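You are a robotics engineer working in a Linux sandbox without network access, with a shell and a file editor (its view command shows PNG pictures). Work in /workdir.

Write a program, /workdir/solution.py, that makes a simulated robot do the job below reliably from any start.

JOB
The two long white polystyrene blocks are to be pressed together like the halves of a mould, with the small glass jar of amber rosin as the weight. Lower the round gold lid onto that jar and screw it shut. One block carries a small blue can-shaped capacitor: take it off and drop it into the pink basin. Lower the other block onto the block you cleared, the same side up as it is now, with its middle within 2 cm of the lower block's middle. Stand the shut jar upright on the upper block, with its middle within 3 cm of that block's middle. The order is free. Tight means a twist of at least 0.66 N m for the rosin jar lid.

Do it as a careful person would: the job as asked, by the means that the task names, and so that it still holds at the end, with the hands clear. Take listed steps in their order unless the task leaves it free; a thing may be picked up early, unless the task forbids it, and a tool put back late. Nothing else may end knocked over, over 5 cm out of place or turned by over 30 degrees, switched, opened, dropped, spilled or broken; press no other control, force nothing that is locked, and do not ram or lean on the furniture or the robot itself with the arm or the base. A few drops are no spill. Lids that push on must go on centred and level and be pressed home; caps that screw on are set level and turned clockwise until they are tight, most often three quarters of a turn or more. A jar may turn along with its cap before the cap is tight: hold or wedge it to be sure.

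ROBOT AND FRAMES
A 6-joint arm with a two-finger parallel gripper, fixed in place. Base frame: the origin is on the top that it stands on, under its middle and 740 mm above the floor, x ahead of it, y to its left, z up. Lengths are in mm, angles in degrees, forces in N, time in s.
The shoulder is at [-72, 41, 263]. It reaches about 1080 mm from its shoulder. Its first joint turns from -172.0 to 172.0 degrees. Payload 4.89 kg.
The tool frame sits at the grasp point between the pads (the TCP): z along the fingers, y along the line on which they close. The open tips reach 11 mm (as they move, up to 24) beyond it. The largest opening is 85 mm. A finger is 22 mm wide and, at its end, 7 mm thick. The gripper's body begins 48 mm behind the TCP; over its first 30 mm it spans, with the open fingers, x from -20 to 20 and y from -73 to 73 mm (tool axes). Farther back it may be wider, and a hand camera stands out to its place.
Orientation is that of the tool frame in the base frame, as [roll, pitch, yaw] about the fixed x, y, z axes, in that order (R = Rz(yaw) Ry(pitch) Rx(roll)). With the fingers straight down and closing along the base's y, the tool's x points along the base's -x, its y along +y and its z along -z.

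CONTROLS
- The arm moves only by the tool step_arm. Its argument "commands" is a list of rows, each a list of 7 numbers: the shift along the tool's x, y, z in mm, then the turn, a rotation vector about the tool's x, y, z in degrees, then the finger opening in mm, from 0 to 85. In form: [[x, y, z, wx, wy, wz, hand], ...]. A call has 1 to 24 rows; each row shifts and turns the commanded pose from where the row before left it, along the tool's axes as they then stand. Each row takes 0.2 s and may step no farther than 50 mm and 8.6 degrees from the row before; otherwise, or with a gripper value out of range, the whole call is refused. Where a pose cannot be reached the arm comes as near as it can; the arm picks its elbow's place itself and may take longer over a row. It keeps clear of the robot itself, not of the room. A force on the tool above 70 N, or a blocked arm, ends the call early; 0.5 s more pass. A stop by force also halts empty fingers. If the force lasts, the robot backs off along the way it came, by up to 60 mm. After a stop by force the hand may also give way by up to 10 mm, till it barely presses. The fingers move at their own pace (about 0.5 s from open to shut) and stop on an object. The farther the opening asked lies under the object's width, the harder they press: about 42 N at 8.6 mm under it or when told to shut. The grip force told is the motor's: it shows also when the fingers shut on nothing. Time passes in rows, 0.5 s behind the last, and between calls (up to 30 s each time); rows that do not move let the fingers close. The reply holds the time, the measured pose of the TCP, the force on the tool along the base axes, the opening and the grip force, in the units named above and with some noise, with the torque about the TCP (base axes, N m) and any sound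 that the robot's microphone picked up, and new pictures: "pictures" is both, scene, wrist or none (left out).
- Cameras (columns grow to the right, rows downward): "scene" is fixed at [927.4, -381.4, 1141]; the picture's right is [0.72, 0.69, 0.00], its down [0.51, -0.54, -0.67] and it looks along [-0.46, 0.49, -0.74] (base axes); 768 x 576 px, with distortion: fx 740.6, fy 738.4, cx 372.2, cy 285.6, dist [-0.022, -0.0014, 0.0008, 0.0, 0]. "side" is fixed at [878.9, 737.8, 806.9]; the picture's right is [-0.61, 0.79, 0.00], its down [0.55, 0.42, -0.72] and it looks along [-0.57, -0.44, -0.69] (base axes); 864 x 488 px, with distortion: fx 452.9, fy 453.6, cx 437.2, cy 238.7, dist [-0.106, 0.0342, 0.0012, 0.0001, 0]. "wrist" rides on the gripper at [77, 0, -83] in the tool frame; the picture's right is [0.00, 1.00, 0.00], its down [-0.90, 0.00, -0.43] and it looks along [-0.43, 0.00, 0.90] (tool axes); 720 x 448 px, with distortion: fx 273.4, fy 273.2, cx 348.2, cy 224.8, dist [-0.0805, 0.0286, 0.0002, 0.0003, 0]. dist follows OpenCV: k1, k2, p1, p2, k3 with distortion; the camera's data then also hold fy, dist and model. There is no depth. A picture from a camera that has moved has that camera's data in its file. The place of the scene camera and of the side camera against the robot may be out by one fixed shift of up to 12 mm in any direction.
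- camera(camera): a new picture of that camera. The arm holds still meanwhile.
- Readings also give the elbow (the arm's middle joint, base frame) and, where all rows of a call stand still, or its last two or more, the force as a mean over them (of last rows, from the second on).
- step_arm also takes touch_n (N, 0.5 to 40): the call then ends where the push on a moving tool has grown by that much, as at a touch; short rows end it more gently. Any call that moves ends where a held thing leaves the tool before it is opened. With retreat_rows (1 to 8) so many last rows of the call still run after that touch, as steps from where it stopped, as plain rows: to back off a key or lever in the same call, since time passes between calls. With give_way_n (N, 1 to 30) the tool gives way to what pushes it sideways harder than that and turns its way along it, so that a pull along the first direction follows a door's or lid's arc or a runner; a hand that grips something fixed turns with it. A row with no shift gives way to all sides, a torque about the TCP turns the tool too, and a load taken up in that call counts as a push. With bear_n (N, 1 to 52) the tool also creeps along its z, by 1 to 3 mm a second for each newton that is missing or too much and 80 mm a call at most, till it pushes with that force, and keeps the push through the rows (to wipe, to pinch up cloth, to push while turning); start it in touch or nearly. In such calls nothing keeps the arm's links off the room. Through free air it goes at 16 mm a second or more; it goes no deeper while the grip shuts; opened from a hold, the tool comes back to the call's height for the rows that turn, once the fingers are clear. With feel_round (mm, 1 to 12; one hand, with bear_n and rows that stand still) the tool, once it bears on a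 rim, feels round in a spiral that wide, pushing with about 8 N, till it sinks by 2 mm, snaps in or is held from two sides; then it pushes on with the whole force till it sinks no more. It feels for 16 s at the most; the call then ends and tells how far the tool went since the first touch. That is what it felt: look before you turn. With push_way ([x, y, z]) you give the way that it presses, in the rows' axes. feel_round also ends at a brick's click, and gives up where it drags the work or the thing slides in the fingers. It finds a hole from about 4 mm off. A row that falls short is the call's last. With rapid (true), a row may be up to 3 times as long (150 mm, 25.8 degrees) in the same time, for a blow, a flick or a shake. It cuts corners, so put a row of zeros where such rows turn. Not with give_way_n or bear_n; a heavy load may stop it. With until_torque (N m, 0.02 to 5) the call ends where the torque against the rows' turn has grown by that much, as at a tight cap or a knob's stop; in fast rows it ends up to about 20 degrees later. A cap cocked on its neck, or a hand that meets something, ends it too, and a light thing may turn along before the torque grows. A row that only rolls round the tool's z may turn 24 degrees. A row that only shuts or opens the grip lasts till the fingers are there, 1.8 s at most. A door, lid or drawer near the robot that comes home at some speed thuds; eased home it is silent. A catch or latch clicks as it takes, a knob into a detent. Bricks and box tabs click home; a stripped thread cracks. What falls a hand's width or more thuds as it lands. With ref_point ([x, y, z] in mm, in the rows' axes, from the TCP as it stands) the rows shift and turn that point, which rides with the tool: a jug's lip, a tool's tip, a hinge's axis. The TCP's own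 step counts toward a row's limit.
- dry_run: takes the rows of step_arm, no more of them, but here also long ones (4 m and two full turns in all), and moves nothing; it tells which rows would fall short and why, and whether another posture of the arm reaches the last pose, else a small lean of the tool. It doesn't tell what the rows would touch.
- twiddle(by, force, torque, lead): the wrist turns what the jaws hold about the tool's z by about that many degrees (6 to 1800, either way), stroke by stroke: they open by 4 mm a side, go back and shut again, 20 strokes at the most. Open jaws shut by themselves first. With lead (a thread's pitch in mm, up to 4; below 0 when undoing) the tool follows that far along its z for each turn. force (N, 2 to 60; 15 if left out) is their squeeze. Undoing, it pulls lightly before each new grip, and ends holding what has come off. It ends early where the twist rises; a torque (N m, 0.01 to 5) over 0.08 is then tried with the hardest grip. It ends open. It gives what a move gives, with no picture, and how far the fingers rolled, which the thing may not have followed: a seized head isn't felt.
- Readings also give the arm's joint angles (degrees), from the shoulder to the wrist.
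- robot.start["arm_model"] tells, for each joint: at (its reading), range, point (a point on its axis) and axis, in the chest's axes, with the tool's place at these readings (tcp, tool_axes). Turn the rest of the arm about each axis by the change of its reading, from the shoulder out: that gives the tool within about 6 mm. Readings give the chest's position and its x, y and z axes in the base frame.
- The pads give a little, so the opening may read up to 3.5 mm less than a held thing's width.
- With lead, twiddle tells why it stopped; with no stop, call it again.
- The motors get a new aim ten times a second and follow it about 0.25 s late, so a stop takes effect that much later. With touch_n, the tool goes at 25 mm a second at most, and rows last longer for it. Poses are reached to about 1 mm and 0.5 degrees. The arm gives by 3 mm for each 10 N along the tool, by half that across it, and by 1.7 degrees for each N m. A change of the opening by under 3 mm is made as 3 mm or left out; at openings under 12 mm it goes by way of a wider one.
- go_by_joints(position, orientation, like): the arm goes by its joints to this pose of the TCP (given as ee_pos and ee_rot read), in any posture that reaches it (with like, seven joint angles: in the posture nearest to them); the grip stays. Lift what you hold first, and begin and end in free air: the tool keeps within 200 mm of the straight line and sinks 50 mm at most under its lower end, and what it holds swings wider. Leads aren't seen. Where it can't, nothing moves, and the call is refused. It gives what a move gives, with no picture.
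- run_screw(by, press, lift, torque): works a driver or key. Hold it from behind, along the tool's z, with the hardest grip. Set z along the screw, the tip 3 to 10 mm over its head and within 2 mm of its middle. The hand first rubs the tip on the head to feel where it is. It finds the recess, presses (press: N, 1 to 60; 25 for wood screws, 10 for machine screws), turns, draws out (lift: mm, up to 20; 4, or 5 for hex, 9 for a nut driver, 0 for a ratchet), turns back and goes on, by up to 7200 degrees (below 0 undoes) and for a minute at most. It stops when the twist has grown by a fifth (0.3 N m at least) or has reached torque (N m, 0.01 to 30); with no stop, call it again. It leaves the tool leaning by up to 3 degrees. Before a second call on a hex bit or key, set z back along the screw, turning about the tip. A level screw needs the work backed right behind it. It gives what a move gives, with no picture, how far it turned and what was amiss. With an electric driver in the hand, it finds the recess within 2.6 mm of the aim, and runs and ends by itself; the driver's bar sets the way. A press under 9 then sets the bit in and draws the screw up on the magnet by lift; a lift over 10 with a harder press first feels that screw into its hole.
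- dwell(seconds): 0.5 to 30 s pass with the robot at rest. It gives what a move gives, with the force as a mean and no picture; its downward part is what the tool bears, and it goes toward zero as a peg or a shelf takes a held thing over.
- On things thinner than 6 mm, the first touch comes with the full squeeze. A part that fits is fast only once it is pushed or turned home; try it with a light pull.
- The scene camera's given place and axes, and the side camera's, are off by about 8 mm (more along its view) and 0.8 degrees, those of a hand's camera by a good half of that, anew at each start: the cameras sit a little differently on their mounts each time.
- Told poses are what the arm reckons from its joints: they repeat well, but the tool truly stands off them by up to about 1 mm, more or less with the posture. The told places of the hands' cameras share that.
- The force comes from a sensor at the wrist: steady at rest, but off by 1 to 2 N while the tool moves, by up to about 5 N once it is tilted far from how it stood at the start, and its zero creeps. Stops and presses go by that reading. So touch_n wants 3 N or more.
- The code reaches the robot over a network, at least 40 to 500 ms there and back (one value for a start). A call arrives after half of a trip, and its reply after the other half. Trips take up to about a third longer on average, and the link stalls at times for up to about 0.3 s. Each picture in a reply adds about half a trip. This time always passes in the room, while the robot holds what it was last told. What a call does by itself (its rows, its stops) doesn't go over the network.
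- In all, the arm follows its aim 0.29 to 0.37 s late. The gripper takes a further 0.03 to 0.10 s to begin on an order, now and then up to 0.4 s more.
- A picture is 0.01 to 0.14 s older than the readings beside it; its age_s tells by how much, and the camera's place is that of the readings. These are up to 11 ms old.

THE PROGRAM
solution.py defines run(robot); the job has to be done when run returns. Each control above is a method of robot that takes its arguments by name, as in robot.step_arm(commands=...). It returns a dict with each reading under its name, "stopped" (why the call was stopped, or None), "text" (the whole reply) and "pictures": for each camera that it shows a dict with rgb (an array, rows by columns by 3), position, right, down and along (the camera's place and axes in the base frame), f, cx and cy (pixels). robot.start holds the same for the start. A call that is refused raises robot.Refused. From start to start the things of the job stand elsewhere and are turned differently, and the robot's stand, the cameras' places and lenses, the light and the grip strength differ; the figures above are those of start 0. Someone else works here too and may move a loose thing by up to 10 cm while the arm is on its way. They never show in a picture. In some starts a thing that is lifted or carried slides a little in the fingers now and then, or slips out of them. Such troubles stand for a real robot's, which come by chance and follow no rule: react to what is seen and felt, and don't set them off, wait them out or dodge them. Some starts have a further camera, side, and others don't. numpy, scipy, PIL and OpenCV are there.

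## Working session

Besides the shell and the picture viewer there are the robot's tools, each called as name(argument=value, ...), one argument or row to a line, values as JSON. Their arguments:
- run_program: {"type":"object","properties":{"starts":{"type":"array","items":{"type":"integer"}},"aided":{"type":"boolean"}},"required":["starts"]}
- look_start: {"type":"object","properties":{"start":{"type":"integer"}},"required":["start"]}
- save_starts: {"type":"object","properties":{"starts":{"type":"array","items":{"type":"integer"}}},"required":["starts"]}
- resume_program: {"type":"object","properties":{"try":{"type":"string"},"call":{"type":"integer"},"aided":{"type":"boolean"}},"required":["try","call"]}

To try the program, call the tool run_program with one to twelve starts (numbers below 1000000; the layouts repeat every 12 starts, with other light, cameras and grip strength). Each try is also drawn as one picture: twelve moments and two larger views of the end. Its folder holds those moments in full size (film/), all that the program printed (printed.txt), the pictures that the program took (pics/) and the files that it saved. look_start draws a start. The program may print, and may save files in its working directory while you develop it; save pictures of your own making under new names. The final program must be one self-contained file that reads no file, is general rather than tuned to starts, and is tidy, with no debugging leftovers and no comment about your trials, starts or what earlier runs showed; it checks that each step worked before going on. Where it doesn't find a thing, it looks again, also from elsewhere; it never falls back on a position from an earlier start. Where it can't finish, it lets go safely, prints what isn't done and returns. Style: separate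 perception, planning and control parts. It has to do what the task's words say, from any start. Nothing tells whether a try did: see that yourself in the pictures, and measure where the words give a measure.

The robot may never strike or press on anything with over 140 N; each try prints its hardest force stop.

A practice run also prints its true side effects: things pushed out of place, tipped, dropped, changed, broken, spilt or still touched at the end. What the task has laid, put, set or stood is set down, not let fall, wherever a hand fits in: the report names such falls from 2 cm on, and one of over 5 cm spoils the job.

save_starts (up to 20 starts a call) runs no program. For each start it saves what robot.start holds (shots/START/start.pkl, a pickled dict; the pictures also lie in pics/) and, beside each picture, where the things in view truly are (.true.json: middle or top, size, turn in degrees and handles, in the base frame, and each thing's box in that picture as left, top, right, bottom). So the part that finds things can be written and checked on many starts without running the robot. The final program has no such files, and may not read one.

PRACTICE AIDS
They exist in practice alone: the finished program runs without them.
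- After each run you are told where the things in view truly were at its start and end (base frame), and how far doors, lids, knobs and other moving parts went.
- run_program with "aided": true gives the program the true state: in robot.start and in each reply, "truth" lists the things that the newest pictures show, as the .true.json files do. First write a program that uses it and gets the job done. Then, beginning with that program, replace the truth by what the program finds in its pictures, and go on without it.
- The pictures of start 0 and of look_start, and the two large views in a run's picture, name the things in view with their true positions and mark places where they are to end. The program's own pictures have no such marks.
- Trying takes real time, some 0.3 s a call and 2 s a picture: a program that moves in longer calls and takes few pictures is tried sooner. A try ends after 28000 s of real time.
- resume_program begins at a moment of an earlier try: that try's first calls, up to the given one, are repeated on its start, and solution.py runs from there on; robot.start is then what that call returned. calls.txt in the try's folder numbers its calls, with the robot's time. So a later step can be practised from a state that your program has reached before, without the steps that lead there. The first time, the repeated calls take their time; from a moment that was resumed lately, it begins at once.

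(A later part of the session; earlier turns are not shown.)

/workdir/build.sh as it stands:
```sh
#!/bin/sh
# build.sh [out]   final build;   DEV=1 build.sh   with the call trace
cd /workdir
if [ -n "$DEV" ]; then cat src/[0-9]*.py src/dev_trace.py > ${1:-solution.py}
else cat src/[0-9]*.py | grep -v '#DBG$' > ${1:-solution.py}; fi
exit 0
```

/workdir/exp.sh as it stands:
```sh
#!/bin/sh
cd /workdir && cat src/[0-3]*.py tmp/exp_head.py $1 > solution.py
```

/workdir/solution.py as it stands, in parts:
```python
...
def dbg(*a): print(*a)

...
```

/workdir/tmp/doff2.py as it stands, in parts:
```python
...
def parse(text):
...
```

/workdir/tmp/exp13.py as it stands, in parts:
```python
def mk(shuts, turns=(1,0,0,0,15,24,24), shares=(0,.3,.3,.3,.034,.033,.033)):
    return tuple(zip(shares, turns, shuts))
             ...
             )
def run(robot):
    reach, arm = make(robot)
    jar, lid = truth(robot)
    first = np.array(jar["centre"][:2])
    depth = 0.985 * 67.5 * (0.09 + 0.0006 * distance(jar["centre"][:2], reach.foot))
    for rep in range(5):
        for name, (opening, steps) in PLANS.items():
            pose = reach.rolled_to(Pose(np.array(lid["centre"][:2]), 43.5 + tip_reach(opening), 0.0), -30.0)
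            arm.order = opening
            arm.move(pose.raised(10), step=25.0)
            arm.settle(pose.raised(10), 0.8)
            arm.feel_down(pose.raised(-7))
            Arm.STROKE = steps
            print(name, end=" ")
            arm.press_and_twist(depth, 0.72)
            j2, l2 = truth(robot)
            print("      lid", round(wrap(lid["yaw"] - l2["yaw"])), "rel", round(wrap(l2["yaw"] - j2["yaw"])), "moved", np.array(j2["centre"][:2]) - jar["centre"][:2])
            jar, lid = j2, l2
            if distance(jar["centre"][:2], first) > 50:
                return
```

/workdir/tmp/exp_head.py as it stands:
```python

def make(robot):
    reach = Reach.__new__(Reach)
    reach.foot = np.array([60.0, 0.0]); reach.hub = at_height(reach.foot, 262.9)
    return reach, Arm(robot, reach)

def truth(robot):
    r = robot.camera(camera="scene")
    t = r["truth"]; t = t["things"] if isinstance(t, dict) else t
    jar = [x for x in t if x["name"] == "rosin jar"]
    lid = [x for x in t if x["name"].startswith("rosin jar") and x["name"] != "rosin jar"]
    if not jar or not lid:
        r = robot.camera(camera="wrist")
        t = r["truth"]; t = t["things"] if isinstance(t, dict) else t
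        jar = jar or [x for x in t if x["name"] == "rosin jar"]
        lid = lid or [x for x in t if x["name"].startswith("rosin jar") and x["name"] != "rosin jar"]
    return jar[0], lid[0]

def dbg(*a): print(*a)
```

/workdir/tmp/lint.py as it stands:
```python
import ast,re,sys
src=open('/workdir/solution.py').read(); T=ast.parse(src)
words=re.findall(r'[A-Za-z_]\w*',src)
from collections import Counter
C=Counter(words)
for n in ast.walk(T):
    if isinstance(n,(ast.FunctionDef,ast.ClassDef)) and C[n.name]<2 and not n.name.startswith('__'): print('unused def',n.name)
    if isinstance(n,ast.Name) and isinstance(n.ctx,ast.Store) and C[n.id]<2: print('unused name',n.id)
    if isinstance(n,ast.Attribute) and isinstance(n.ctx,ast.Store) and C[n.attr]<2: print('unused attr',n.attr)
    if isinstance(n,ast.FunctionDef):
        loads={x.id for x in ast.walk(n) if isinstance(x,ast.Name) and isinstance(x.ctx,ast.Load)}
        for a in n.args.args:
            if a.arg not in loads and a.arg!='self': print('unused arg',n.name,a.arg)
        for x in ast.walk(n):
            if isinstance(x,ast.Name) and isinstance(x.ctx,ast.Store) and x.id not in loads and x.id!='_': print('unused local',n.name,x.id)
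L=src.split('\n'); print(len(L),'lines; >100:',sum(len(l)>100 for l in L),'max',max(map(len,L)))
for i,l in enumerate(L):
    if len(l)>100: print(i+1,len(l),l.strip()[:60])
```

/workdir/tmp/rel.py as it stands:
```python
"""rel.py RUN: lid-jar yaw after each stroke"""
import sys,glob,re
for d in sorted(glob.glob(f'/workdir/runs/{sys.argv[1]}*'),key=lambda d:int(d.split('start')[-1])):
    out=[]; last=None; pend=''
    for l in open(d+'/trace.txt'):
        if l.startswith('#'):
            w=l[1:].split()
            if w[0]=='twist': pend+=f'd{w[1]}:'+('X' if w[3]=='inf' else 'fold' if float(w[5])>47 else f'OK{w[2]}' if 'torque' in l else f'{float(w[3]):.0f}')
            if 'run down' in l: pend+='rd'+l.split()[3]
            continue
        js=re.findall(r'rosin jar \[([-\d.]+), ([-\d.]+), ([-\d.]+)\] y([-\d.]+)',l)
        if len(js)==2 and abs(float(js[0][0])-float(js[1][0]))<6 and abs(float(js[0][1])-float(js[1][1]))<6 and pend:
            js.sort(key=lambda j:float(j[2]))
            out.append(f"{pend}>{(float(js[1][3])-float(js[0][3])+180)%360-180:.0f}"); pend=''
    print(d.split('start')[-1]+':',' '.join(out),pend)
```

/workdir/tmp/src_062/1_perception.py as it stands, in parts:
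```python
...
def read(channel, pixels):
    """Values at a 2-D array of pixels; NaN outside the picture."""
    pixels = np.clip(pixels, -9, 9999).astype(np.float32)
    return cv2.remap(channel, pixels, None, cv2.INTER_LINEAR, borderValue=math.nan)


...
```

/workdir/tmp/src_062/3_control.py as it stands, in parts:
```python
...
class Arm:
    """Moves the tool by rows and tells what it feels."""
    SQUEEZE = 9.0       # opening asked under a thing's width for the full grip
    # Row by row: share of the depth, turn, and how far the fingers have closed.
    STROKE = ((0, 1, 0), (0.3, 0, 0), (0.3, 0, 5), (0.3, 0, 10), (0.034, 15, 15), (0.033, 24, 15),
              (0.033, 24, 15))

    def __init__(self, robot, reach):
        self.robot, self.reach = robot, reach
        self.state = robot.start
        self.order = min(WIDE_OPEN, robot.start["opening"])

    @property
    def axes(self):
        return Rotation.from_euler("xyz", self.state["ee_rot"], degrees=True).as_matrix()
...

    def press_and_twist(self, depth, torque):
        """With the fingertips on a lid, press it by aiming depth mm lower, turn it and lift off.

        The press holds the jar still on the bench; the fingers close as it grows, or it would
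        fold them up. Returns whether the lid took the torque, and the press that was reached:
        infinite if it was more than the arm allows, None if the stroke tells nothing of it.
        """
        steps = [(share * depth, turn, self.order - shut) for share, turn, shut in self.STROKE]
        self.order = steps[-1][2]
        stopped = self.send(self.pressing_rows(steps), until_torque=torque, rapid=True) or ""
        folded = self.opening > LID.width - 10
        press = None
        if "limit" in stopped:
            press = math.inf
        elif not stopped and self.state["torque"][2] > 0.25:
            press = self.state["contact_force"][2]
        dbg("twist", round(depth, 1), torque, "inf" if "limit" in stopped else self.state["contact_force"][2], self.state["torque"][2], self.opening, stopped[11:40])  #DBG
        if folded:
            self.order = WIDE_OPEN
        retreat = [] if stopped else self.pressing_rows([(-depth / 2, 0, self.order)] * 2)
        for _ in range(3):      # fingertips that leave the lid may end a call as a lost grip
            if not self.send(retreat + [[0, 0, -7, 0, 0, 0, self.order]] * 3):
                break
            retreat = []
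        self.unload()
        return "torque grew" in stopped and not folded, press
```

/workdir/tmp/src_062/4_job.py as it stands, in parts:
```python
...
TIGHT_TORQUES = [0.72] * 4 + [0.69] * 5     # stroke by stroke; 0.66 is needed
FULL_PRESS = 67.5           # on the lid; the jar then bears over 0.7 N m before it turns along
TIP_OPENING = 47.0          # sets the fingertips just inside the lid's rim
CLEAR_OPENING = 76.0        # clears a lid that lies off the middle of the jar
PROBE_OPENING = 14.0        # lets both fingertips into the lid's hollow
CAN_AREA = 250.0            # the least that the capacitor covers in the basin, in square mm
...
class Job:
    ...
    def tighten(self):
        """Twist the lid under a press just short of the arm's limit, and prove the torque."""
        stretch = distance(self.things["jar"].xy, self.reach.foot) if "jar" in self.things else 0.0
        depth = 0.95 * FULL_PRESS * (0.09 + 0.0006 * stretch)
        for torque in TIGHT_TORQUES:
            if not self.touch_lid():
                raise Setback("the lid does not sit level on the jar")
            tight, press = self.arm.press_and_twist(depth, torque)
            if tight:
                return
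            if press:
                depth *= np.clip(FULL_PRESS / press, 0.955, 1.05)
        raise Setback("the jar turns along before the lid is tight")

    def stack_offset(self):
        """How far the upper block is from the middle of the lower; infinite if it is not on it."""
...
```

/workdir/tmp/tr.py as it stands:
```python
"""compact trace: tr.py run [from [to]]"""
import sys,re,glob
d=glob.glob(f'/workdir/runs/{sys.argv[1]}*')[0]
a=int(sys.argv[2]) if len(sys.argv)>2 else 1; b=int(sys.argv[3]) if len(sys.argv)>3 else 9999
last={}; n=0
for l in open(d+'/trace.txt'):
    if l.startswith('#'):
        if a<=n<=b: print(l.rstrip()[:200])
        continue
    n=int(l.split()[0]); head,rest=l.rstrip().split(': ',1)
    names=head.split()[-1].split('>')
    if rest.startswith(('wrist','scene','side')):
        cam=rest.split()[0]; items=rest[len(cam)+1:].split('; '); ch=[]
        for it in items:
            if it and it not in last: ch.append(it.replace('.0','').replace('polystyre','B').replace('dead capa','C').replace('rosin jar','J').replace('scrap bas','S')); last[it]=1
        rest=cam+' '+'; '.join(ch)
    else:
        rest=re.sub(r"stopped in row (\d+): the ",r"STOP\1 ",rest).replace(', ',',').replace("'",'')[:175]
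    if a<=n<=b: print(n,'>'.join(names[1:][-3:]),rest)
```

```bash
cd /workdir && python tmp/tr.py 058_start222 | grep "press_and_twist\|touch_lid" | head -12 | cut -c1-150; python tmp/tr.py 041_start143 | grep "press_and_twist\|tighten" | head -12 | cut -c1-150; python - <<'E'
s=open('tmp/exp13.py').read()
a=s.index('PLANS = '); b=s.index('def run(')
s=s[:a]+'''PLANS = dict(less=(47, mk((0,0,3.3,6.7,10,10,10))),
             now=(47, mk((0,0,5,10,15,15,15))),
             less49=(49, mk((0,0,3.5,7,10.5,10.5,10.5))),
             )
'''+s[b:]
s=s.replace('0.985 * 67.5','0.965 * 67.5')
open('tmp/exp14.py','w').write(s)
E
./exp.sh tmp/exp14.py
```

```text
179 touch_lid>move t=317.9 n=3  p=[459.3,582.4,75.2] r=[-179.9,0.2,-105.3] F=[0.1,0.7,0.0] Tz=0.01 o=47.1/0.1
180 touch_lid>feel_down t=319.7 n=8 {touch_n: 4.0} p=[459.3,582.4,64.7] r=[-179.9,0.2,-105.3] F=[0.4,-0.1,1.8] Tz=0.02 o=47.1/0.2 STOP6 force on the t
184 touch_lid>move t=323.3 n=3  p=[459.5,582.4,75.2] r=[-179.9,0.2,-105.3] F=[-0.5,-0.2,1.3] Tz=0.01 o=47.1/0.0
185 touch_lid>feel_down t=325.3 n=8 {touch_n: 4.0} p=[458.9,583.3,64.7] r=[-180.0,0.2,-105.3] F=[-0.4,0.0,1.5] Tz=0.01 o=47.1/0.1 STOP7 force on the t
186 press_and_twist t=328.1 n=7 {until_torque: 0.72,rapid: True} p=[462.4,586.0,66.6] r=[-180.0,0.2,-168.3] F=[0.3,-1.5,9.8] Tz=0.03 o=30.4/8.9 STOP7 
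187 press_and_twist t=329.0 n=3  p=[462.0,585.7,73.7] r=[-180.0,0.2,-168.4] F=[0.0,0.4,0.2] Tz=0.0 o=31.5/0.0 STOP2 held thing left the tool; th
188 press_and_twist t=330.3 n=3  p=[462.1,585.5,94.6] r=[-180.0,0.2,-168.3] F=[-0.3,-0.5,-0.4] Tz=-0.01 o=31.5/0.1
80 twist_lid>press_and_twist t=144.6 n=7 {until_torque: 0.72,rapid: True} p=[829.8,-10.4,63.5] r=[-180.0,0.0,136.5] F=[-0.3,-2.4,63.5] Tz=0.65 o=45.9/
81 twist_lid>press_and_twist t=145.8 n=3  p=[826.0,-9.7,78.3] r=[179.9,0.1,135.4] F=[0.0,-0.5,0.5] Tz=-0.01 o=32.0/0.1 STOP3 held thing left the tool;
88 twist_lid>press_and_twist t=156.4 n=7 {until_torque: 0.72,rapid: True} p=[831.9,-8.8,63.4] r=[-180.0,0.1,136.9] F=[-0.5,-0.8,67.2] Tz=0.66 o=45.6/2
89 twist_lid>press_and_twist t=157.6 n=3  p=[827.8,-8.0,77.9] r=[-179.9,0.2,135.3] F=[-0.3,-0.5,-0.1] Tz=-0.01 o=31.6/0.0 STOP3 held thing left the to
94 twist_lid>press_and_twist t=166.8 n=7 {until_torque: 0.72,rapid: True} p=[832.5,-7.9,65.7] r=[-180.0,0.1,137.0] F=[-2.2,0.5,7.4] Tz=0.01 o=34.3/3.6
95 twist_lid>press_and_twist t=168.1 n=3  p=[832.3,-7.8,76.7] r=[179.9,0.1,137.0] F=[-0.4,0.0,-0.1] Tz=-0.01 o=32.6/0.0 STOP3 held thing left the tool
```

resume_program(
  try="041_start143",
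  call=76,
  aided=true,
)

```text
start 143: the program ran to its end; ended at 277 s after 85 calls; force stops 0; side effects: none; picture: runs/066_start143/film.png
truly, at the start (base frame, mm): rosin jar middle [791.0, -95.0, 21.0], turned -179.0 degrees; dead capacitor middle [670.0, 0.0, 108.0], turned 180.0 degrees; scrap basin middle [410.0, -295.0, 52.0], turned 180.0 degrees; polystyrene packing block middle [466.0, 27.0, 45.0], turned -180.0 degrees; polystyrene packing block middle [670.0, 0.0, 45.0], turned -180.0 degrees; memory stick middle [668.0, -165.0, 35.0], turned 180.0 degrees; usb hub middle [640.0, -165.0, 9.0], turned 180.0 degrees
truly, at the end (base frame, mm): rosin jar middle [877.0, 1.0, 21.0], turned 29.0 degrees; dead capacitor middle [379.0, -281.0, 22.0], turned 62.0 degrees; scrap basin middle [410.0, -295.0, 52.0], turned 180.0 degrees; polystyrene packing block middle [466.0, 27.0, 45.0], turned -180.0 degrees; polystyrene packing block middle [670.0, 0.0, 45.0], turned -180.0 degrees; rosin jar lid middle [877.0, 1.0, 39.0], turned 32.0 degrees; memory stick middle [668.0, -165.0, 35.0], turned 180.0 degrees; usb hub middle [640.0, -165.0, 9.0], turned 180.0 degrees; reversing camera lead middle [924.0, -283.0, 4.0]; enter key middle [984.0, -295.0, 14.0], slid to -0.0 (shut 0.0, open 1.0); back arrow key middle [986.0, -309.0, 14.0], slid to -0.0 (shut 0.0, open 1.0); del key middle [1001.0, -307.0, 14.0], slid to -0.0 (shut 0.0, open 1.0); dot key middle [996.0, -315.0, 14.0], slid to -0.0 (shut 0.0, open 1.0); letter l key middle [990.0, -323.0, 14.0], slid to -0.0 (shut 0.0, open 1.0); spare video lead middle [968.0, -329.0, 7.0]; comma key middle [1005.0, -321.0, 14.0], slid to -0.0 (shut 0.0, open 1.0)
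truly, parts that move: enter key slides from 0 (shut) to 1 (open) mm: -0 at the start, -0 to -0 on the way, -0 at the end; lamp switch slides from 0 (shut) to 12 (open) mm: 12 at the start, 12 to 12 on the way, 12 at the end; mute key slides from 0 (shut) to 1 (open) mm: -0 at the start, -0 to -0 on the way, -0 at the end; copy key slides from 0 (shut) to 1 (open) mm: -0 at the start, -0 to -0 on the way, -0 at the end; space key slides from 0 (shut) to 1 (open) mm: -0 at the start, -0 to -0 on the way, -0 at the end; back arrow key slides from 0 (shut) to 1 (open) mm: -0 at the start, -0 to -0 on the way, -0 at the end; del key slides from 0 (shut) to 1 (open) mm: -0 at the start, -0 to -0 on the way, -0 at the end; dot key slides from 0 (shut) to 1 (open) mm: -0 at the start, -0 to -0 on the way, -0 at the end
less twist 35.8 0.72 25.5 0.12 85.0 
      lid 59 rel 10 moved [-1.  0.]
now twist 35.8 0.72 65.7 0.64 42.5 
      lid 63 rel 4 moved [3. 0.]
less49 twist 35.8 0.72 7.4 0.0 34.3 row 7: the torque grew by the
      lid 61 rel 4 moved [ 6. -1.]
less twist 35.8 0.72 65.6 0.65 42.8 
      lid 63 rel 4 moved [ 2. -1.]
now twist 35.8 0.72 63.9 0.64 44.5 
      lid 63 rel 4 moved [6. 3.]
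less49 twist 35.8 0.72 64.0 0.65 49.3 
      lid 61 rel 4 moved [3. 2.]
less twist 35.8 0.72 8.3 0.02 36.4 row 7: the torque grew by the
      lid 62 rel 4 moved [6. 0.]
now twist 35.8 0.72 64.7 0.65 42.2 
      lid 62 rel 4 moved [4. 2.]
less49 twist 35.8 0.72 9.5 -0.02 38.8 row 7: the torque grew by the
      lid 62 rel 4 moved [7. 2.]
less twist 35.8 0.72 62.2 0.6 44.9 
      lid 63 rel 3 moved [ 1. -1.]
now twist 35.8 0.72 63.5 0.71 39.4 
      lid 61 rel 4 moved [ 3. -1.]
less49 twist 35.8 0.72 63.9 0.65 44.9 
      lid 63 rel 3 moved [4. 3.]
less twist 35.8 0.72 63.6 0.66 41.5 
      lid 62 rel 3 moved [4. 1.]
now twist 35.8 0.72 62.7 0.61 42.2 
      lid 62 rel 3 moved [3. 3.]
```

```bash
cd /workdir && python - <<'E'
def sub(path, a, b):
    s=open(path).read(); assert s.count(a)==1, (path, a, s.count(a)); open(path,'w').write(s.replace(a,b))
C='src/3_control.py'; J='src/4_job.py'
sub(C,'''    # Row by row: share of the depth, turn, and how far the fingers have closed.
    STROKE = ((0, 1, 0), (0.3, 0, 0), (0.3, 0, 5), (0.3, 0, 10), (0.034, 15, 15), (0.033, 24, 15),
              (0.033, 24, 15))
''','''    # Row by row: share of the depth, turn, and how much of their way the fingers have closed.
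    STROKE = ((0, 1, 0), (0.3, 0, 0), (0.3, 0, 1 / 3), (0.3, 0, 2 / 3), (0.034, 15, 1),
              (0.033, 24, 1), (0.033, 24, 1))
''')
sub(C,'def press_and_twist(self, depth, torque):','def press_and_twist(self, depth, closing, torque):')
sub(C,'''        fold them up. Returns whether the lid took the torque, and the press that was reached:
        infinite if it was more than the arm allows, None if the stroke tells nothing of it.
''','''        fold them up. Returns whether the lid took the torque, and the press that was reached:
        infinite if it was more than the arm allows, None if the fingers gave way.
''')
sub(C,'''        steps = [(share * depth, turn, self.order - shut) for share, turn, shut in self.STROKE]
''','''        steps = [(down * depth, turn, self.order - shut * closing)
                 for down, turn, shut in self.STROKE]
''')
sub(C,'dbg("twist", round(depth, 1), torque,','dbg("twist", f"{depth:.1f}c{closing}", torque,')
sub(J,'''TIP_OPENING = 47.0          # sets the fingertips just inside the lid's rim
''','''TIP_OPENING = 47.0          # sets the fingertips just inside the lid's rim
TIP_CLOSINGS = (15, 10)     # under the press; a strong grip stands firmer with the smaller
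''')
sub(J,'''        for torque in TIGHT_TORQUES:
''','''        closings = list(TIP_CLOSINGS)
        for torque in TIGHT_TORQUES:
''')
sub(J,'self.arm.press_and_twist(depth, torque)','self.arm.press_and_twist(depth, closings[0], torque)')
sub(J,'''                depth *= np.clip(FULL_PRESS / press, 0.955, 1.05)
''','''                depth *= np.clip(FULL_PRESS / press, 0.955, 1.05)
            else:
                closings.reverse()
''')
E
DEV=1 ./build.sh; python -c "import ast;ast.parse(open('solution.py').read())"
```

```text
(no output)
```

run_program(
  starts=[225],
  aided=true,
)

```text
start 225: the program ran to its end; ended at 331 s after 168 calls; force stops 1, the hardest at 72 N; side effects: none; picture: runs/067_start225/film.png
truly, at the start (base frame, mm): rosin jar middle [813.0, 58.0, 21.0], turned 81.0 degrees; dead capacitor middle [570.0, 0.0, 108.0], turned 180.0 degrees; scrap basin middle [310.0, -295.0, 52.0], turned 180.0 degrees; polystyrene packing block middle [424.0, 7.0, 45.0], turned -180.0 degrees; polystyrene packing block middle [570.0, 0.0, 45.0], turned -180.0 degrees; memory stick middle [568.0, -165.0, 35.0], turned 180.0 degrees; usb hub middle [540.0, -165.0, 9.0], turned 180.0 degrees; rosin jar lid middle [820.0, -50.0, 5.0], turned -180.0 degrees; touch screen middle [617.0, -341.0, 25.0], turned 176.0 degrees; hub cable middle [436.0, -316.0, 7.0]; black wire offcut middle [389.0, -355.0, 63.0]; reversing camera lead middle [824.0, -283.0, 4.0]; screen cable middle [466.0, -362.0, 7.0]; touch screen cable middle [462.0, -379.0, 11.0]; old heat sink middle [325.0, -259.0, 13.0], turned 165.0 degrees
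truly, at the end (base frame, mm): rosin jar middle [569.0, 0.0, 200.0], turned 51.0 degrees; dead capacitor middle [275.0, -286.0, 22.0], turned 58.0 degrees; scrap basin middle [310.0, -295.0, 52.0], turned 180.0 degrees; polystyrene packing block middle [570.0, 1.0, 135.0], turned 180.0 degrees; polystyrene packing block middle [570.0, 0.0, 45.0], turned -180.0 degrees; rosin jar lid middle [569.0, 0.0, 219.0], turned -170.0 degrees; memory stick middle [568.0, -165.0, 35.0], turned 180.0 degrees; usb hub middle [540.0, -165.0, 9.0], turned 180.0 degrees
truly, parts that move: copy key slides from 0 (shut) to 1 (open) mm: -0 at the start, -0 to -0 on the way, -0 at the end; equals key slides from 0 (shut) to 1 (open) mm: -0 at the start, -0 to -0 on the way, -0 at the end; mute key slides from 0 (shut) to 1 (open) mm: -0 at the start, -0 to -0 on the way, -0 at the end; minus key slides from 0 (shut) to 1 (open) mm: -0 at the start, -0 to -0 on the way, -0 at the end; close bracket key slides from 0 (shut) to 1 (open) mm: -0 at the start, -0 to -0 on the way, -0 at the end; function four key slides from 0 (shut) to 1 (open) mm: -0 at the start, -0 to -0 on the way, -0 at the end; function five key slides from 0 (shut) to 1 (open) mm: -0 at the start, -0 to -0 on the way, -0 at the end; open bracket key slides from 0 (shut) to 1 (open) mm: -0 at the start, -0 to -0 on the way, -0 at the end
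The job is done.
```

```bash
cd /workdir && grep "^#" runs/067_start225/trace.txt | grep "twist\|run down" | cut -c1-120; python tmp/rel.py 067; ./build.sh; python tmp/lint.py; grep -c dbg solution.py; diff solution.py tmp/good_062.py
```

```text
#   run down 87 -2.3
#   twist 34.9c15 0.72 64.3 0.21 34.0 
#   twist 34.9c10 0.72 65.2 0.63 38.9 
#   twist 36.1c10 0.72 0.6 0.03 47.4 row 7: the torque grew by the
#   twist 36.1c15 0.72 inf -0.01 31.4 row 7: the force on the tool 
#   twist 34.5c15 0.69 53.5 0.03 39.2 
#   twist 34.5c10 0.69 63.7 0.31 37.7 
#   twist 36.2c10 0.69 59.1 -0.09 43.7 
#   twist 36.2c15 0.69 1.6 -0.01 26.6 row 7: the torque grew by the
225: rd87>156 d34.9c15:64>139 d34.9c10:65>139 d36.1c10:fold>139 d36.1c15:X>139 d34.5c15:54>139 d34.5c10:64>139 d36.2c10:59>139 d36.2c15:OK0.69>139 
1661 lines; >100: 0 max 100
0
971,973c971,973
<     # Row by row: share of the depth, turn, and how much of their way the fingers have closed.
<     STROKE = ((0, 1, 0), (0.3, 0, 0), (0.3, 0, 1 / 3), (0.3, 0, 2 / 3), (0.034, 15, 1),
<               (0.033, 24, 1), (0.033, 24, 1))
---
>     # Row by row: share of the depth, turn, and how far the fingers have closed.
>     STROKE = ((0, 1, 0), (0.3, 0, 0), (0.3, 0, 5), (0.3, 0, 10), (0.034, 15, 15), (0.033, 24, 15),
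>               (0.033, 24, 15))
1095c1095
<     def press_and_twist(self, depth, closing, torque):
---
>     def press_and_twist(self, depth, torque):
1100c1100
<         infinite if it was more than the arm allows, None if the fingers gave way.
---
>         infinite if it was more than the arm allows, None if the stroke tells nothing of it.
1102,1103c1102
<         steps = [(down * depth, turn, self.order - shut * closing)
<                  for down, turn, shut in self.STROKE]
---
>         steps = [(share * depth, turn, self.order - shut) for share, turn, shut in self.STROKE]
1132d1130
< TIP_CLOSINGS = (15, 10)     # under the press; a strong grip stands firmer with the smaller
1545d1542
<         closings = list(TIP_CLOSINGS)
1549c1546
<             tight, press = self.arm.press_and_twist(depth, closings[0], torque)
---
>             tight, press = self.arm.press_and_twist(depth, torque)
1554,1555d1550
<             else:
<                 closings.reverse()
```

run_program(
  starts=[236,237,238,239,240,241,242,243,244,245,246,247],
)

```text
start 236: the program ran to its end; ended at 250 s after 133 calls; force stops 0; side effects: none; picture: runs/068_start236/film.png
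truly, at the start (base frame, mm): rosin jar middle [563.0, 404.0, 21.0], turned -124.0 degrees; dead capacitor middle [368.0, 368.0, 108.0], turned -135.0 degrees; scrap basin middle [392.0, -24.0, 52.0], turned -135.0 degrees; polystyrene packing block middle [269.0, 301.0, 45.0], turned -135.0 degrees; polystyrene packing block middle [368.0, 368.0, 45.0], turned -135.0 degrees; black wire offcut middle [491.0, -11.0, 63.0]; sound jack plug middle [605.0, -95.0, 40.0], turned -147.0 degrees; keyboard receiver plug middle [624.0, -86.0, 36.0], turned -147.0 degrees; touch screen usb plug middle [637.0, -65.0, 34.0], turned -147.0 degrees; screen plug middle [663.0, -48.0, 30.0], turned -147.0 degrees; hub usb plug middle [618.0, -76.0, 28.0], turned -147.0 degrees; screen power plug middle [597.0, -104.0, 28.0], turned -147.0 degrees; processor fan middle [751.0, -105.0, 50.0], turned to -0.0 degrees (shut 0.0, open 360.0); hard drive cable middle [718.0, -172.0, 49.0]; memory module middle [673.0, -180.0, 37.0], turned -147.0 degrees; computer power button middle [689.0, -160.0, 34.0], slid to -0.0 (shut 0.0, open 2.0)
truly, at the end (base frame, mm): rosin jar middle [366.0, 368.0, 200.0], turned 153.0 degrees; dead capacitor middle [359.0, -42.0, 22.0], turned 107.0 degrees; scrap basin middle [392.0, -24.0, 52.0], turned -135.0 degrees; polystyrene packing block middle [367.0, 368.0, 135.0], turned -136.0 degrees; polystyrene packing block middle [368.0, 368.0, 45.0], turned -135.0 degrees; rosin jar lid middle [366.0, 368.0, 219.0], turned 144.0 degrees; memory stick middle [483.0, 250.0, 35.0], turned -135.0 degrees; usb hub middle [463.0, 230.0, 9.0], turned -135.0 degrees
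truly, parts that move: processor fan turns from 0 (shut) to 360 (open) degrees: -0 at the start, -0 to -0 on the way, -0 at the end; computer power button slides from 0 (shut) to 2 (open) mm: -0 at the start, -0 to -0 on the way, -0 at the end; up arrow key slides from 0 (shut) to 1 (open) mm: -0 at the start, -0 to -0 on the way, -0 at the end; slash key slides from 0 (shut) to 1 (open) mm: -0 at the start, -0 to -0 on the way, -0 at the end; close bracket key slides from 0 (shut) to 1 (open) mm: -0 at the start, -0 to -0 on the way, -0 at the end; enter key slides from 0 (shut) to 1 (open) mm: -0 at the start, -0 to -0 on the way, -0 at the end; equals key slides from 0 (shut) to 1 (open) mm: -0 at the start, -0 to -0 on the way, -0 at the end; lamp switch slides from 0 (shut) to 12 (open) mm: 12 at the start, 12 to 12 on the way, 12 at the end
The job is done.

start 237: the program ran to its end; ended at 222 s after 116 calls; force stops 0; side effects: none; picture: runs/068_start237/film.png
truly, at the start (base frame, mm): rosin jar middle [813.0, 58.0, 21.0], turned 81.0 degrees; dead capacitor middle [570.0, 0.0, 108.0], turned 180.0 degrees; scrap basin middle [310.0, -295.0, 52.0], turned 180.0 degrees; polystyrene packing block middle [424.0, 7.0, 45.0], turned 180.0 degrees; polystyrene packing block middle [570.0, 0.0, 45.0], turned 180.0 degrees
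truly, at the end (base frame, mm): rosin jar middle [569.0, 1.0, 200.0], turned -107.0 degrees; dead capacitor middle [276.0, -285.0, 22.0], turned 62.0 degrees; scrap basin middle [310.0, -295.0, 52.0], turned 180.0 degrees; polystyrene packing block middle [569.0, 1.0, 135.0], turned 180.0 degrees; polystyrene packing block middle [570.0, 0.0, 45.0], turned 180.0 degrees; rosin jar lid middle [569.0, 1.0, 219.0], turned 29.0 degrees; memory stick middle [568.0, -165.0, 35.0], turned 180.0 degrees; usb hub middle [540.0, -165.0, 9.0], turned 180.0 degrees
truly, parts that move: up arrow key slides from 0 (shut) to 1 (open) mm: -0 at the start, -0 to -0 on the way, -0 at the end; slash key slides from 0 (shut) to 1 (open) mm: -0 at the start, -0 to -0 on the way, -0 at the end; close bracket key slides from 0 (shut) to 1 (open) mm: -0 at the start, -0 to -0 on the way, -0 at the end; enter key slides from 0 (shut) to 1 (open) mm: -0 at the start, -0 to -0 on the way, -0 at the end; equals key slides from 0 (shut) to 1 (open) mm: -0 at the start, -0 to -0 on the way, -0 at the end; lamp switch slides from 0 (shut) to 12 (open) mm: 12 at the start, 12 to 12 on the way, 12 at the end; forward arrow key slides from 0 (shut) to 1 (open) mm: -0 at the start, -0 to -0 on the way, -0 at the end; quote key slides from 0 (shut) to 1 (open) mm: -0 at the start, -0 to -0 on the way, -0 at the end
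The job is done.

start 238: the program ran to its end; ended at 261 s after 153 calls; force stops 1, the hardest at 71 N; side effects: none; picture: runs/068_start238/film.png
truly, at the start (base frame, mm): rosin jar middle [113.0, 644.0, 21.0], turned 175.0 degrees; dead capacitor middle [0.0, 520.0, 108.0], turned -90.0 degrees; scrap basin middle [295.0, 260.0, 52.0], turned -90.0 degrees; polystyrene packing block middle [2.0, 435.0, 45.0], turned -90.0 degrees; polystyrene packing block middle [0.0, 520.0, 45.0], turned -90.0 degrees; black wire offcut middle [355.0, 339.0, 63.0]; touch screen usb plug middle [496.0, 404.0, 34.0], turned -102.0 degrees; screen plug middle [502.0, 435.0, 30.0], turned -102.0 degrees; sound jack plug middle [496.0, 360.0, 40.0], turned -102.0 degrees; keyboard receiver plug middle [502.0, 380.0, 36.0], turned -102.0 degrees; touch screen cable middle [379.0, 412.0, 11.0]; hub usb plug middle [491.0, 383.0, 28.0], turned -102.0 degrees; screen cable middle [362.0, 416.0, 7.0]; screen power plug middle [496.0, 348.0, 28.0], turned -102.0 degrees; touch screen middle [341.0, 567.0, 25.0], turned -94.0 degrees; flat box of solder wire middle [491.0, 402.0, 9.0], turned -109.0 degrees
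truly, at the end (base frame, mm): rosin jar middle [0.0, 523.0, 200.0], turned -109.0 degrees; dead capacitor middle [285.0, 229.0, 22.0], turned 151.0 degrees; scrap basin middle [295.0, 260.0, 52.0], turned -90.0 degrees; polystyrene packing block middle [-1.0, 522.0, 135.0], turned -90.0 degrees; polystyrene packing block middle [0.0, 521.0, 45.0], turned -90.0 degrees; rosin jar lid middle [0.0, 523.0, 219.0], turned -20.0 degrees; memory stick middle [165.0, 518.0, 35.0], turned -90.0 degrees; usb hub middle [165.0, 490.0, 9.0], turned -90.0 degrees
truly, parts that move: up arrow key slides from 0 (shut) to 1 (open) mm: -0 at the start, -0 to -0 on the way, -0 at the end; slash key slides from 0 (shut) to 1 (open) mm: -0 at the start, -0 to -0 on the way, -0 at the end; close bracket key slides from 0 (shut) to 1 (open) mm: -0 at the start, -0 to -0 on the way, -0 at the end; enter key slides from 0 (shut) to 1 (open) mm: -0 at the start, -0 to -0 on the way, -0 at the end; equals key slides from 0 (shut) to 1 (open) mm: -0 at the start, -0 to -0 on the way, -0 at the end; lamp switch slides from 0 (shut) to 12 (open) mm: 12 at the start, 12 to 12 on the way, 12 at the end; forward arrow key slides from 0 (shut) to 1 (open) mm: -0 at the start, -0 to -0 on the way, -0 at the end; quote key slides from 0 (shut) to 1 (open) mm: -0 at the start, -0 to -0 on the way, -0 at the end
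The job is done.

start 239: the program ran to its end; ended at 243 s after 131 calls; force stops 0; side effects: none; picture: runs/068_start239/film.png
truly, at the start (base frame, mm): rosin jar middle [791.0, -95.0, 21.0], turned -179.0 degrees; dead capacitor middle [670.0, 0.0, 108.0], turned 180.0 degrees; scrap basin middle [410.0, -295.0, 52.0], turned 180.0 degrees; polystyrene packing block middle [466.0, 27.0, 45.0], turned -180.0 degrees; polystyrene packing block middle [670.0, 0.0, 45.0], turned -180.0 degrees; memory stick middle [668.0, -165.0, 35.0], turned 180.0 degrees; usb hub middle [640.0, -165.0, 9.0], turned 180.0 degrees; black wire offcut middle [489.0, -355.0, 63.0]; old heat sink middle [425.0, -259.0, 13.0], turned 165.0 degrees; hub cable middle [536.0, -316.0, 7.0]
truly, at the end (base frame, mm): rosin jar middle [672.0, 0.0, 200.0], turned 93.0 degrees; dead capacitor middle [377.0, -283.0, 22.0], turned 61.0 degrees; scrap basin middle [410.0, -295.0, 52.0], turned 180.0 degrees; polystyrene packing block middle [671.0, 1.0, 135.0], turned 179.0 degrees; polystyrene packing block middle [670.0, 0.0, 45.0], turned 180.0 degrees; rosin jar lid middle [672.0, 0.0, 219.0], turned 95.0 degrees; memory stick middle [668.0, -165.0, 35.0], turned 180.0 degrees; usb hub middle [640.0, -165.0, 9.0], turned 180.0 degrees
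truly, parts that move: enter key slides from 0 (shut) to 1 (open) mm: -0 at the start, -0 to -0 on the way, -0 at the end; up arrow key slides from 0 (shut) to 1 (open) mm: -0 at the start, -0 to -0 on the way, -0 at the end; slash key slides from 0 (shut) to 1 (open) mm: -0 at the start, -0 to -0 on the way, -0 at the end; close bracket key slides from 0 (shut) to 1 (open) mm: -0 at the start, -0 to -0 on the way, -0 at the end; equals key slides from 0 (shut) to 1 (open) mm: -0 at the start, -0 to -0 on the way, -0 at the end; lamp switch slides from 0 (shut) to 12 (open) mm: 12 at the start, 12 to 12 on the way, 12 at the end; mute key slides from 0 (shut) to 1 (open) mm: -0 at the start, -0 to -0 on the way, -0 at the end; del key slides from 0 (shut) to 1 (open) mm: -0 at the start, -0 to -0 on the way, -0 at the end
The job is done.

start 240: the program ran to its end; ended at 254 s after 144 calls; force stops 0; side effects: none; picture: runs/068_start240/film.png
truly, at the start (base frame, mm): rosin jar middle [448.0, 497.0, 21.0], turned -136.0 degrees; dead capacitor middle [403.0, 403.0, 108.0], turned -135.0 degrees; scrap basin middle [428.0, 11.0, 52.0], turned -135.0 degrees; polystyrene packing block middle [242.0, 264.0, 45.0], turned -135.0 degrees; polystyrene packing block middle [403.0, 403.0, 45.0], turned -135.0 degrees
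truly, at the end (base frame, mm): rosin jar middle [404.0, 402.0, 200.0], turned 133.0 degrees; dead capacitor middle [396.0, -5.0, 22.0], turned 139.0 degrees; scrap basin middle [428.0, 11.0, 52.0], turned -135.0 degrees; polystyrene packing block middle [404.0, 402.0, 135.0], turned -136.0 degrees; polystyrene packing block middle [403.0, 403.0, 45.0], turned -135.0 degrees; rosin jar lid middle [404.0, 402.0, 219.0], turned 132.0 degrees; memory stick middle [518.0, 285.0, 35.0], turned -135.0 degrees; usb hub middle [499.0, 265.0, 9.0], turned -135.0 degrees
truly, parts that move: up arrow key slides from 0 (shut) to 1 (open) mm: -0 at the start, -0 to -0 on the way, -0 at the end; slash key slides from 0 (shut) to 1 (open) mm: -0 at the start, -0 to -0 on the way, -0 at the end; close bracket key slides from 0 (shut) to 1 (open) mm: -0 at the start, -0 to -0 on the way, -0 at the end; enter key slides from 0 (shut) to 1 (open) mm: -0 at the start, -0 to -0 on the way, -0 at the end; equals key slides from 0 (shut) to 1 (open) mm: -0 at the start, -0 to -0 on the way, -0 at the end; lamp switch slides from 0 (shut) to 12 (open) mm: 12 at the start, 12 to 12 on the way, 12 at the end; forward arrow key slides from 0 (shut) to 1 (open) mm: -0 at the start, -0 to -0 on the way, -0 at the end; quote key slides from 0 (shut) to 1 (open) mm: -0 at the start, -0 to -0 on the way, -0 at the end
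The job is done.

start 241: the program ran to its end; ended at 315 s after 148 calls; force stops 0; side effects: none; picture: runs/068_start241/film.png
truly, at the start (base frame, mm): rosin jar middle [197.0, 737.0, 21.0], turned 1.0 degrees; dead capacitor middle [0.0, 670.0, 108.0], turned -90.0 degrees; scrap basin middle [295.0, 410.0, 52.0], turned -90.0 degrees; polystyrene packing block middle [0.0, 410.0, 45.0], turned -90.0 degrees; polystyrene packing block middle [0.0, 670.0, 45.0], turned -90.0 degrees; memory stick middle [165.0, 668.0, 35.0], turned -90.0 degrees; usb hub middle [165.0, 640.0, 9.0], turned -90.0 degrees; old heat sink middle [259.0, 425.0, 13.0], turned -105.0 degrees
truly, at the end (base frame, mm): rosin jar middle [1.0, 670.0, 200.0], turned 13.0 degrees; dead capacitor middle [286.0, 374.0, 22.0], turned 148.0 degrees; scrap basin middle [295.0, 410.0, 52.0], turned -90.0 degrees; polystyrene packing block middle [0.0, 669.0, 135.0], turned -90.0 degrees; polystyrene packing block middle [0.0, 670.0, 45.0], turned -90.0 degrees; rosin jar lid middle [1.0, 670.0, 219.0], turned -89.0 degrees; memory stick middle [165.0, 668.0, 35.0], turned -90.0 degrees; usb hub middle [165.0, 640.0, 9.0], turned -90.0 degrees
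truly, parts that move: up arrow key slides from 0 (shut) to 1 (open) mm: -0 at the start, -0 to -0 on the way, -0 at the end; slash key slides from 0 (shut) to 1 (open) mm: -0 at the start, -0 to -0 on the way, -0 at the end; close bracket key slides from 0 (shut) to 1 (open) mm: -0 at the start, -0 to -0 on the way, -0 at the end; enter key slides from 0 (shut) to 1 (open) mm: -0 at the start, -0 to -0 on the way, -0 at the end; equals key slides from 0 (shut) to 1 (open) mm: -0 at the start, -0 to -0 on the way, -0 at the end; lamp switch slides from 0 (shut) to 12 (open) mm: 12 at the start, 12 to 12 on the way, 12 at the end; forward arrow key slides from 0 (shut) to 1 (open) mm: -0 at the start, -0 to -0 on the way, -0 at the end; quote key slides from 0 (shut) to 1 (open) mm: -0 at the start, -0 to -0 on the way, -0 at the end
shut_jar: the fingers did not get round the jar
shut_jar: the fingers did not get round the jar
The job is done.

start 242: the program ran to its end; ended at 302 s after 163 calls; force stops 0; side effects: none; picture: runs/068_start242/film.png
truly, at the start (base frame, mm): rosin jar middle [960.0, 105.0, 21.0], turned -90.0 degrees; dead capacitor middle [770.0, 0.0, 108.0], turned 180.0 degrees; scrap basin middle [510.0, -295.0, 52.0], turned 180.0 degrees; polystyrene packing block middle [419.0, 35.0, 45.0], turned 180.0 degrees; polystyrene packing block middle [770.0, 0.0, 45.0], turned 180.0 degrees
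truly, at the end (base frame, mm): rosin jar middle [769.0, 1.0, 200.0], turned 132.0 degrees; dead capacitor middle [475.0, -286.0, 22.0], turned 62.0 degrees; scrap basin middle [510.0, -295.0, 52.0], turned 180.0 degrees; polystyrene packing block middle [769.0, 0.0, 135.0], turned 180.0 degrees; polystyrene packing block middle [770.0, 0.0, 45.0], turned 180.0 degrees; rosin jar lid middle [769.0, 1.0, 219.0], turned -42.0 degrees; memory stick middle [768.0, -165.0, 35.0], turned 180.0 degrees; usb hub middle [740.0, -165.0, 9.0], turned 180.0 degrees
truly, parts that move: up arrow key slides from 0 (shut) to 1 (open) mm: -0 at the start, -0 to -0 on the way, -0 at the end; slash key slides from 0 (shut) to 1 (open) mm: -0 at the start, -0 to -0 on the way, -0 at the end; close bracket key slides from 0 (shut) to 1 (open) mm: -0 at the start, -0 to -0 on the way, -0 at the end; enter key slides from 0 (shut) to 1 (open) mm: -0 at the start, -0 to -0 on the way, -0 at the end; equals key slides from 0 (shut) to 1 (open) mm: -0 at the start, -0 to -0 on the way, -0 at the end; lamp switch slides from 0 (shut) to 12 (open) mm: 12 at the start, 12 to 12 on the way, 12 at the end; forward arrow key slides from 0 (shut) to 1 (open) mm: -0 at the start, -0 to -0 on the way, -0 at the end; quote key slides from 0 (shut) to 1 (open) mm: -0 at the start, -0 to -0 on the way, -0 at the end
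The job is done.

start 243: the program ran to its end; ended at 206 s after 112 calls; force stops 0; side effects: none; picture: runs/068_start243/film.png
truly, at the start (base frame, mm): rosin jar middle [421.0, 481.0, 21.0], turned -50.0 degrees; dead capacitor middle [368.0, 368.0, 108.0], turned -135.0 degrees; scrap basin middle [392.0, -24.0, 52.0], turned -135.0 degrees; polystyrene packing block middle [263.0, 287.0, 45.0], turned -135.0 degrees; polystyrene packing block middle [368.0, 368.0, 45.0], turned -135.0 degrees; memory stick middle [483.0, 250.0, 35.0], turned -135.0 degrees; usb hub middle [463.0, 230.0, 9.0], turned -135.0 degrees; touch screen middle [642.0, 160.0, 25.0], turned -139.0 degrees; black wire offcut middle [491.0, -11.0, 63.0]; hub cable middle [497.0, 49.0, 7.0]; screen cable middle [550.0, 38.0, 7.0]; touch screen cable middle [559.0, 23.0, 11.0]
truly, at the end (base frame, mm): rosin jar middle [367.0, 370.0, 200.0], turned -32.0 degrees; dead capacitor middle [360.0, -38.0, 22.0], turned 107.0 degrees; scrap basin middle [392.0, -24.0, 52.0], turned -135.0 degrees; polystyrene packing block middle [367.0, 369.0, 135.0], turned -135.0 degrees; polystyrene packing block middle [368.0, 368.0, 45.0], turned -135.0 degrees; rosin jar lid middle [367.0, 370.0, 219.0], turned -111.0 degrees; memory stick middle [483.0, 250.0, 35.0], turned -135.0 degrees; usb hub middle [463.0, 230.0, 9.0], turned -135.0 degrees
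truly, parts that move: up arrow key slides from 0 (shut) to 1 (open) mm: -0 at the start, -0 to -0 on the way, -0 at the end; slash key slides from 0 (shut) to 1 (open) mm: -0 at the start, -0 to -0 on the way, -0 at the end; close bracket key slides from 0 (shut) to 1 (open) mm: -0 at the start, -0 to -0 on the way, -0 at the end; enter key slides from 0 (shut) to 1 (open) mm: -0 at the start, -0 to -0 on the way, -0 at the end; equals key slides from 0 (shut) to 1 (open) mm: -0 at the start, -0 to -0 on the way, -0 at the end; forward arrow key slides from 0 (shut) to 1 (open) mm: -0 at the start, -0 to -0 on the way, -0 at the end; lamp switch slides from 0 (shut) to 12 (open) mm: 12 at the start, 12 to 12 on the way, 12 at the end; quote key slides from 0 (shut) to 1 (open) mm: -0 at the start, -0 to -0 on the way, -0 at the end
The job is done.

start 244: the program ran to its end; ended at 251 s after 135 calls; force stops 0; side effects: none; picture: runs/068_start244/film.png
truly, at the start (base frame, mm): rosin jar middle [469.0, 533.0, 21.0], turned -53.0 degrees; dead capacitor middle [368.0, 368.0, 108.0], turned -135.0 degrees; scrap basin middle [392.0, -24.0, 52.0], turned -135.0 degrees; polystyrene packing block middle [276.0, 286.0, 45.0], turned -135.0 degrees; polystyrene packing block middle [368.0, 368.0, 45.0], turned -135.0 degrees; memory stick middle [483.0, 250.0, 35.0], turned -135.0 degrees; rosin jar lid middle [580.0, 509.0, 5.0], turned -135.0 degrees; usb hub middle [463.0, 230.0, 9.0], turned -135.0 degrees; reversing camera lead middle [747.0, 347.0, 4.0]; touch screen middle [642.0, 160.0, 25.0], turned -139.0 degrees
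truly, at the end (base frame, mm): rosin jar middle [366.0, 368.0, 200.0], turned 86.0 degrees; dead capacitor middle [359.0, -41.0, 22.0], turned 106.0 degrees; scrap basin middle [392.0, -24.0, 52.0], turned -135.0 degrees; polystyrene packing block middle [367.0, 368.0, 135.0], turned -135.0 degrees; polystyrene packing block middle [368.0, 368.0, 45.0], turned -135.0 degrees; rosin jar lid middle [366.0, 368.0, 219.0], turned 14.0 degrees; memory stick middle [483.0, 250.0, 35.0], turned -135.0 degrees; usb hub middle [463.0, 230.0, 9.0], turned -135.0 degrees
truly, parts that move: enter key slides from 0 (shut) to 1 (open) mm: -0 at the start, -0 to -0 on the way, -0 at the end; up arrow key slides from 0 (shut) to 1 (open) mm: -0 at the start, -0 to -0 on the way, -0 at the end; forward arrow key slides from 0 (shut) to 1 (open) mm: -0 at the start, -0 to -0 on the way, -0 at the end; del key slides from 0 (shut) to 1 (open) mm: -0 at the start, -0 to -0 on the way, -0 at the end; slash key slides from 0 (shut) to 1 (open) mm: -0 at the start, -0 to -0 on the way, -0 at the end; back arrow key slides from 0 (shut) to 1 (open) mm: -0 at the start, -0 to -0 on the way, -0 at the end; quote key slides from 0 (shut) to 1 (open) mm: -0 at the start, -0 to -0 on the way, -0 at the end; dot key slides from 0 (shut) to 1 (open) mm: -0 at the start, -0 to -0 on the way, -0 at the end
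The job is done.

start 245: the program ran to its end; ended at 282 s after 138 calls; force stops 1, the hardest at 73 N; side effects: none; picture: runs/068_start245/film.png
truly, at the start (base frame, mm): rosin jar middle [786.0, 93.0, 21.0], turned 1.0 degrees; dead capacitor middle [670.0, 0.0, 108.0], turned 180.0 degrees; scrap basin middle [410.0, -295.0, 52.0], turned 180.0 degrees; polystyrene packing block middle [460.0, 4.0, 45.0], turned -180.0 degrees; polystyrene packing block middle [670.0, 0.0, 45.0], turned -180.0 degrees; memory stick middle [668.0, -165.0, 35.0], turned 180.0 degrees; usb hub middle [640.0, -165.0, 9.0], turned 180.0 degrees; rosin jar lid middle [920.0, -50.0, 5.0], turned -180.0 degrees
truly, at the end (base frame, mm): rosin jar middle [673.0, 1.0, 200.0], turned -101.0 degrees; dead capacitor middle [379.0, -283.0, 22.0], turned 61.0 degrees; scrap basin middle [410.0, -295.0, 52.0], turned 180.0 degrees; polystyrene packing block middle [672.0, 0.0, 135.0], turned 179.0 degrees; polystyrene packing block middle [670.0, 0.0, 45.0], turned 180.0 degrees; rosin jar lid middle [673.0, 1.0, 219.0], turned 87.0 degrees; memory stick middle [668.0, -165.0, 35.0], turned 180.0 degrees; usb hub middle [640.0, -165.0, 9.0], turned 180.0 degrees
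truly, parts that move: enter key slides from 0 (shut) to 1 (open) mm: -0 at the start, -0 to -0 on the way, -0 at the end; up arrow key slides from 0 (shut) to 1 (open) mm: -0 at the start, -0 to -0 on the way, -0 at the end; slash key slides from 0 (shut) to 1 (open) mm: -0 at the start, -0 to -0 on the way, -0 at the end; close bracket key slides from 0 (shut) to 1 (open) mm: -0 at the start, -0 to -0 on the way, -0 at the end; equals key slides from 0 (shut) to 1 (open) mm: -0 at the start, -0 to -0 on the way, -0 at the end; lamp switch slides from 0 (shut) to 12 (open) mm: 12 at the start, 12 to 12 on the way, 12 at the end; forward arrow key slides from 0 (shut) to 1 (open) mm: -0 at the start, -0 to -0 on the way, -0 at the end; quote key slides from 0 (shut) to 1 (open) mm: -0 at the start, -0 to -0 on the way, -0 at the end
The job is done.

start 246: the program ran to its end; ended at 276 s after 137 calls; force stops 0; side effects: none; picture: runs/068_start246/film.png
truly, at the start (base frame, mm): rosin jar middle [459.0, 583.0, 21.0], turned -142.0 degrees; dead capacitor middle [403.0, 403.0, 108.0], turned -135.0 degrees; scrap basin middle [428.0, 11.0, 52.0], turned -135.0 degrees; polystyrene packing block middle [271.0, 255.0, 45.0], turned -135.0 degrees; polystyrene packing block middle [403.0, 403.0, 45.0], turned -135.0 degrees
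truly, at the end (base frame, mm): rosin jar middle [402.0, 405.0, 200.0], turned 48.0 degrees; dead capacitor middle [395.0, -3.0, 22.0], turned 136.0 degrees; scrap basin middle [428.0, 11.0, 52.0], turned -135.0 degrees; polystyrene packing block middle [403.0, 404.0, 135.0], turned -135.0 degrees; polystyrene packing block middle [403.0, 403.0, 45.0], turned -135.0 degrees; rosin jar lid middle [402.0, 405.0, 219.0], turned 67.0 degrees; memory stick middle [518.0, 285.0, 35.0], turned -135.0 degrees; usb hub middle [498.0, 265.0, 9.0], turned -135.0 degrees
truly, parts that move: up arrow key slides from 0 (shut) to 1 (open) mm: -0 at the start, -0 to -0 on the way, -0 at the end; enter key slides from 0 (shut) to 1 (open) mm: -0 at the start, -0 to -0 on the way, -0 at the end; forward arrow key slides from 0 (shut) to 1 (open) mm: -0 at the start, -0 to -0 on the way, -0 at the end; quote key slides from 0 (shut) to 1 (open) mm: -0 at the start, -0 to -0 on the way, -0 at the end; slash key slides from 0 (shut) to 1 (open) mm: -0 at the start, -0 to -0 on the way, -0 at the end; close bracket key slides from 0 (shut) to 1 (open) mm: -0 at the start, -0 to -0 on the way, -0 at the end; equals key slides from 0 (shut) to 1 (open) mm: -0 at the start, -0 to -0 on the way, -0 at the end; lamp switch slides from 0 (shut) to 12 (open) mm: 12 at the start, 12 to 12 on the way, 12 at the end
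The job is done.

start 247: the program ran to its end; ended at 284 s after 144 calls; force stops 0; side effects: none; picture: runs/068_start247/film.png
truly, at the start (base frame, mm): rosin jar middle [590.0, -715.0, 21.0], turned 136.0 degrees; dead capacitor middle [544.0, -544.0, 108.0], turned 135.0 degrees; scrap basin middle [152.0, -569.0, 52.0], turned 135.0 degrees; polystyrene packing block middle [301.0, -234.0, 45.0], turned 135.0 degrees; polystyrene packing block middle [544.0, -544.0, 45.0], turned 135.0 degrees
truly, at the end (base frame, mm): rosin jar middle [543.0, -546.0, 200.0], turned 29.0 degrees; dead capacitor middle [136.0, -539.0, 22.0], turned 13.0 degrees; scrap basin middle [152.0, -569.0, 52.0], turned 135.0 degrees; polystyrene packing block middle [544.0, -545.0, 135.0], turned 135.0 degrees; polystyrene packing block middle [544.0, -544.0, 45.0], turned 135.0 degrees; rosin jar lid middle [543.0, -546.0, 219.0], turned 150.0 degrees; memory stick middle [426.0, -660.0, 35.0], turned 135.0 degrees; usb hub middle [407.0, -640.0, 9.0], turned 135.0 degrees
truly, parts that move: up arrow key slides from 0 (shut) to 1 (open) mm: -0 at the start, -0 to -0 on the way, -0 at the end; slash key slides from 0 (shut) to 1 (open) mm: -0 at the start, -0 to -0 on the way, -0 at the end; close bracket key slides from 0 (shut) to 1 (open) mm: -0 at the start, -0 to -0 on the way, -0 at the end; enter key slides from 0 (shut) to 1 (open) mm: -0 at the start, -0 to -0 on the way, -0 at the end; equals key slides from 0 (shut) to 1 (open) mm: -0 at the start, -0 to -0 on the way, -0 at the end; forward arrow key slides from 0 (shut) to 1 (open) mm: -0 at the start, -0 to -0 on the way, -0 at the end; lamp switch slides from 0 (shut) to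 12 (open) mm: 12 at the start, 12 to 12 on the way, 12 at the end; quote key slides from 0 (shut) to 1 (open) mm: -0 at the start, -0 to -0 on the way, -0 at the end
The job is done.
```

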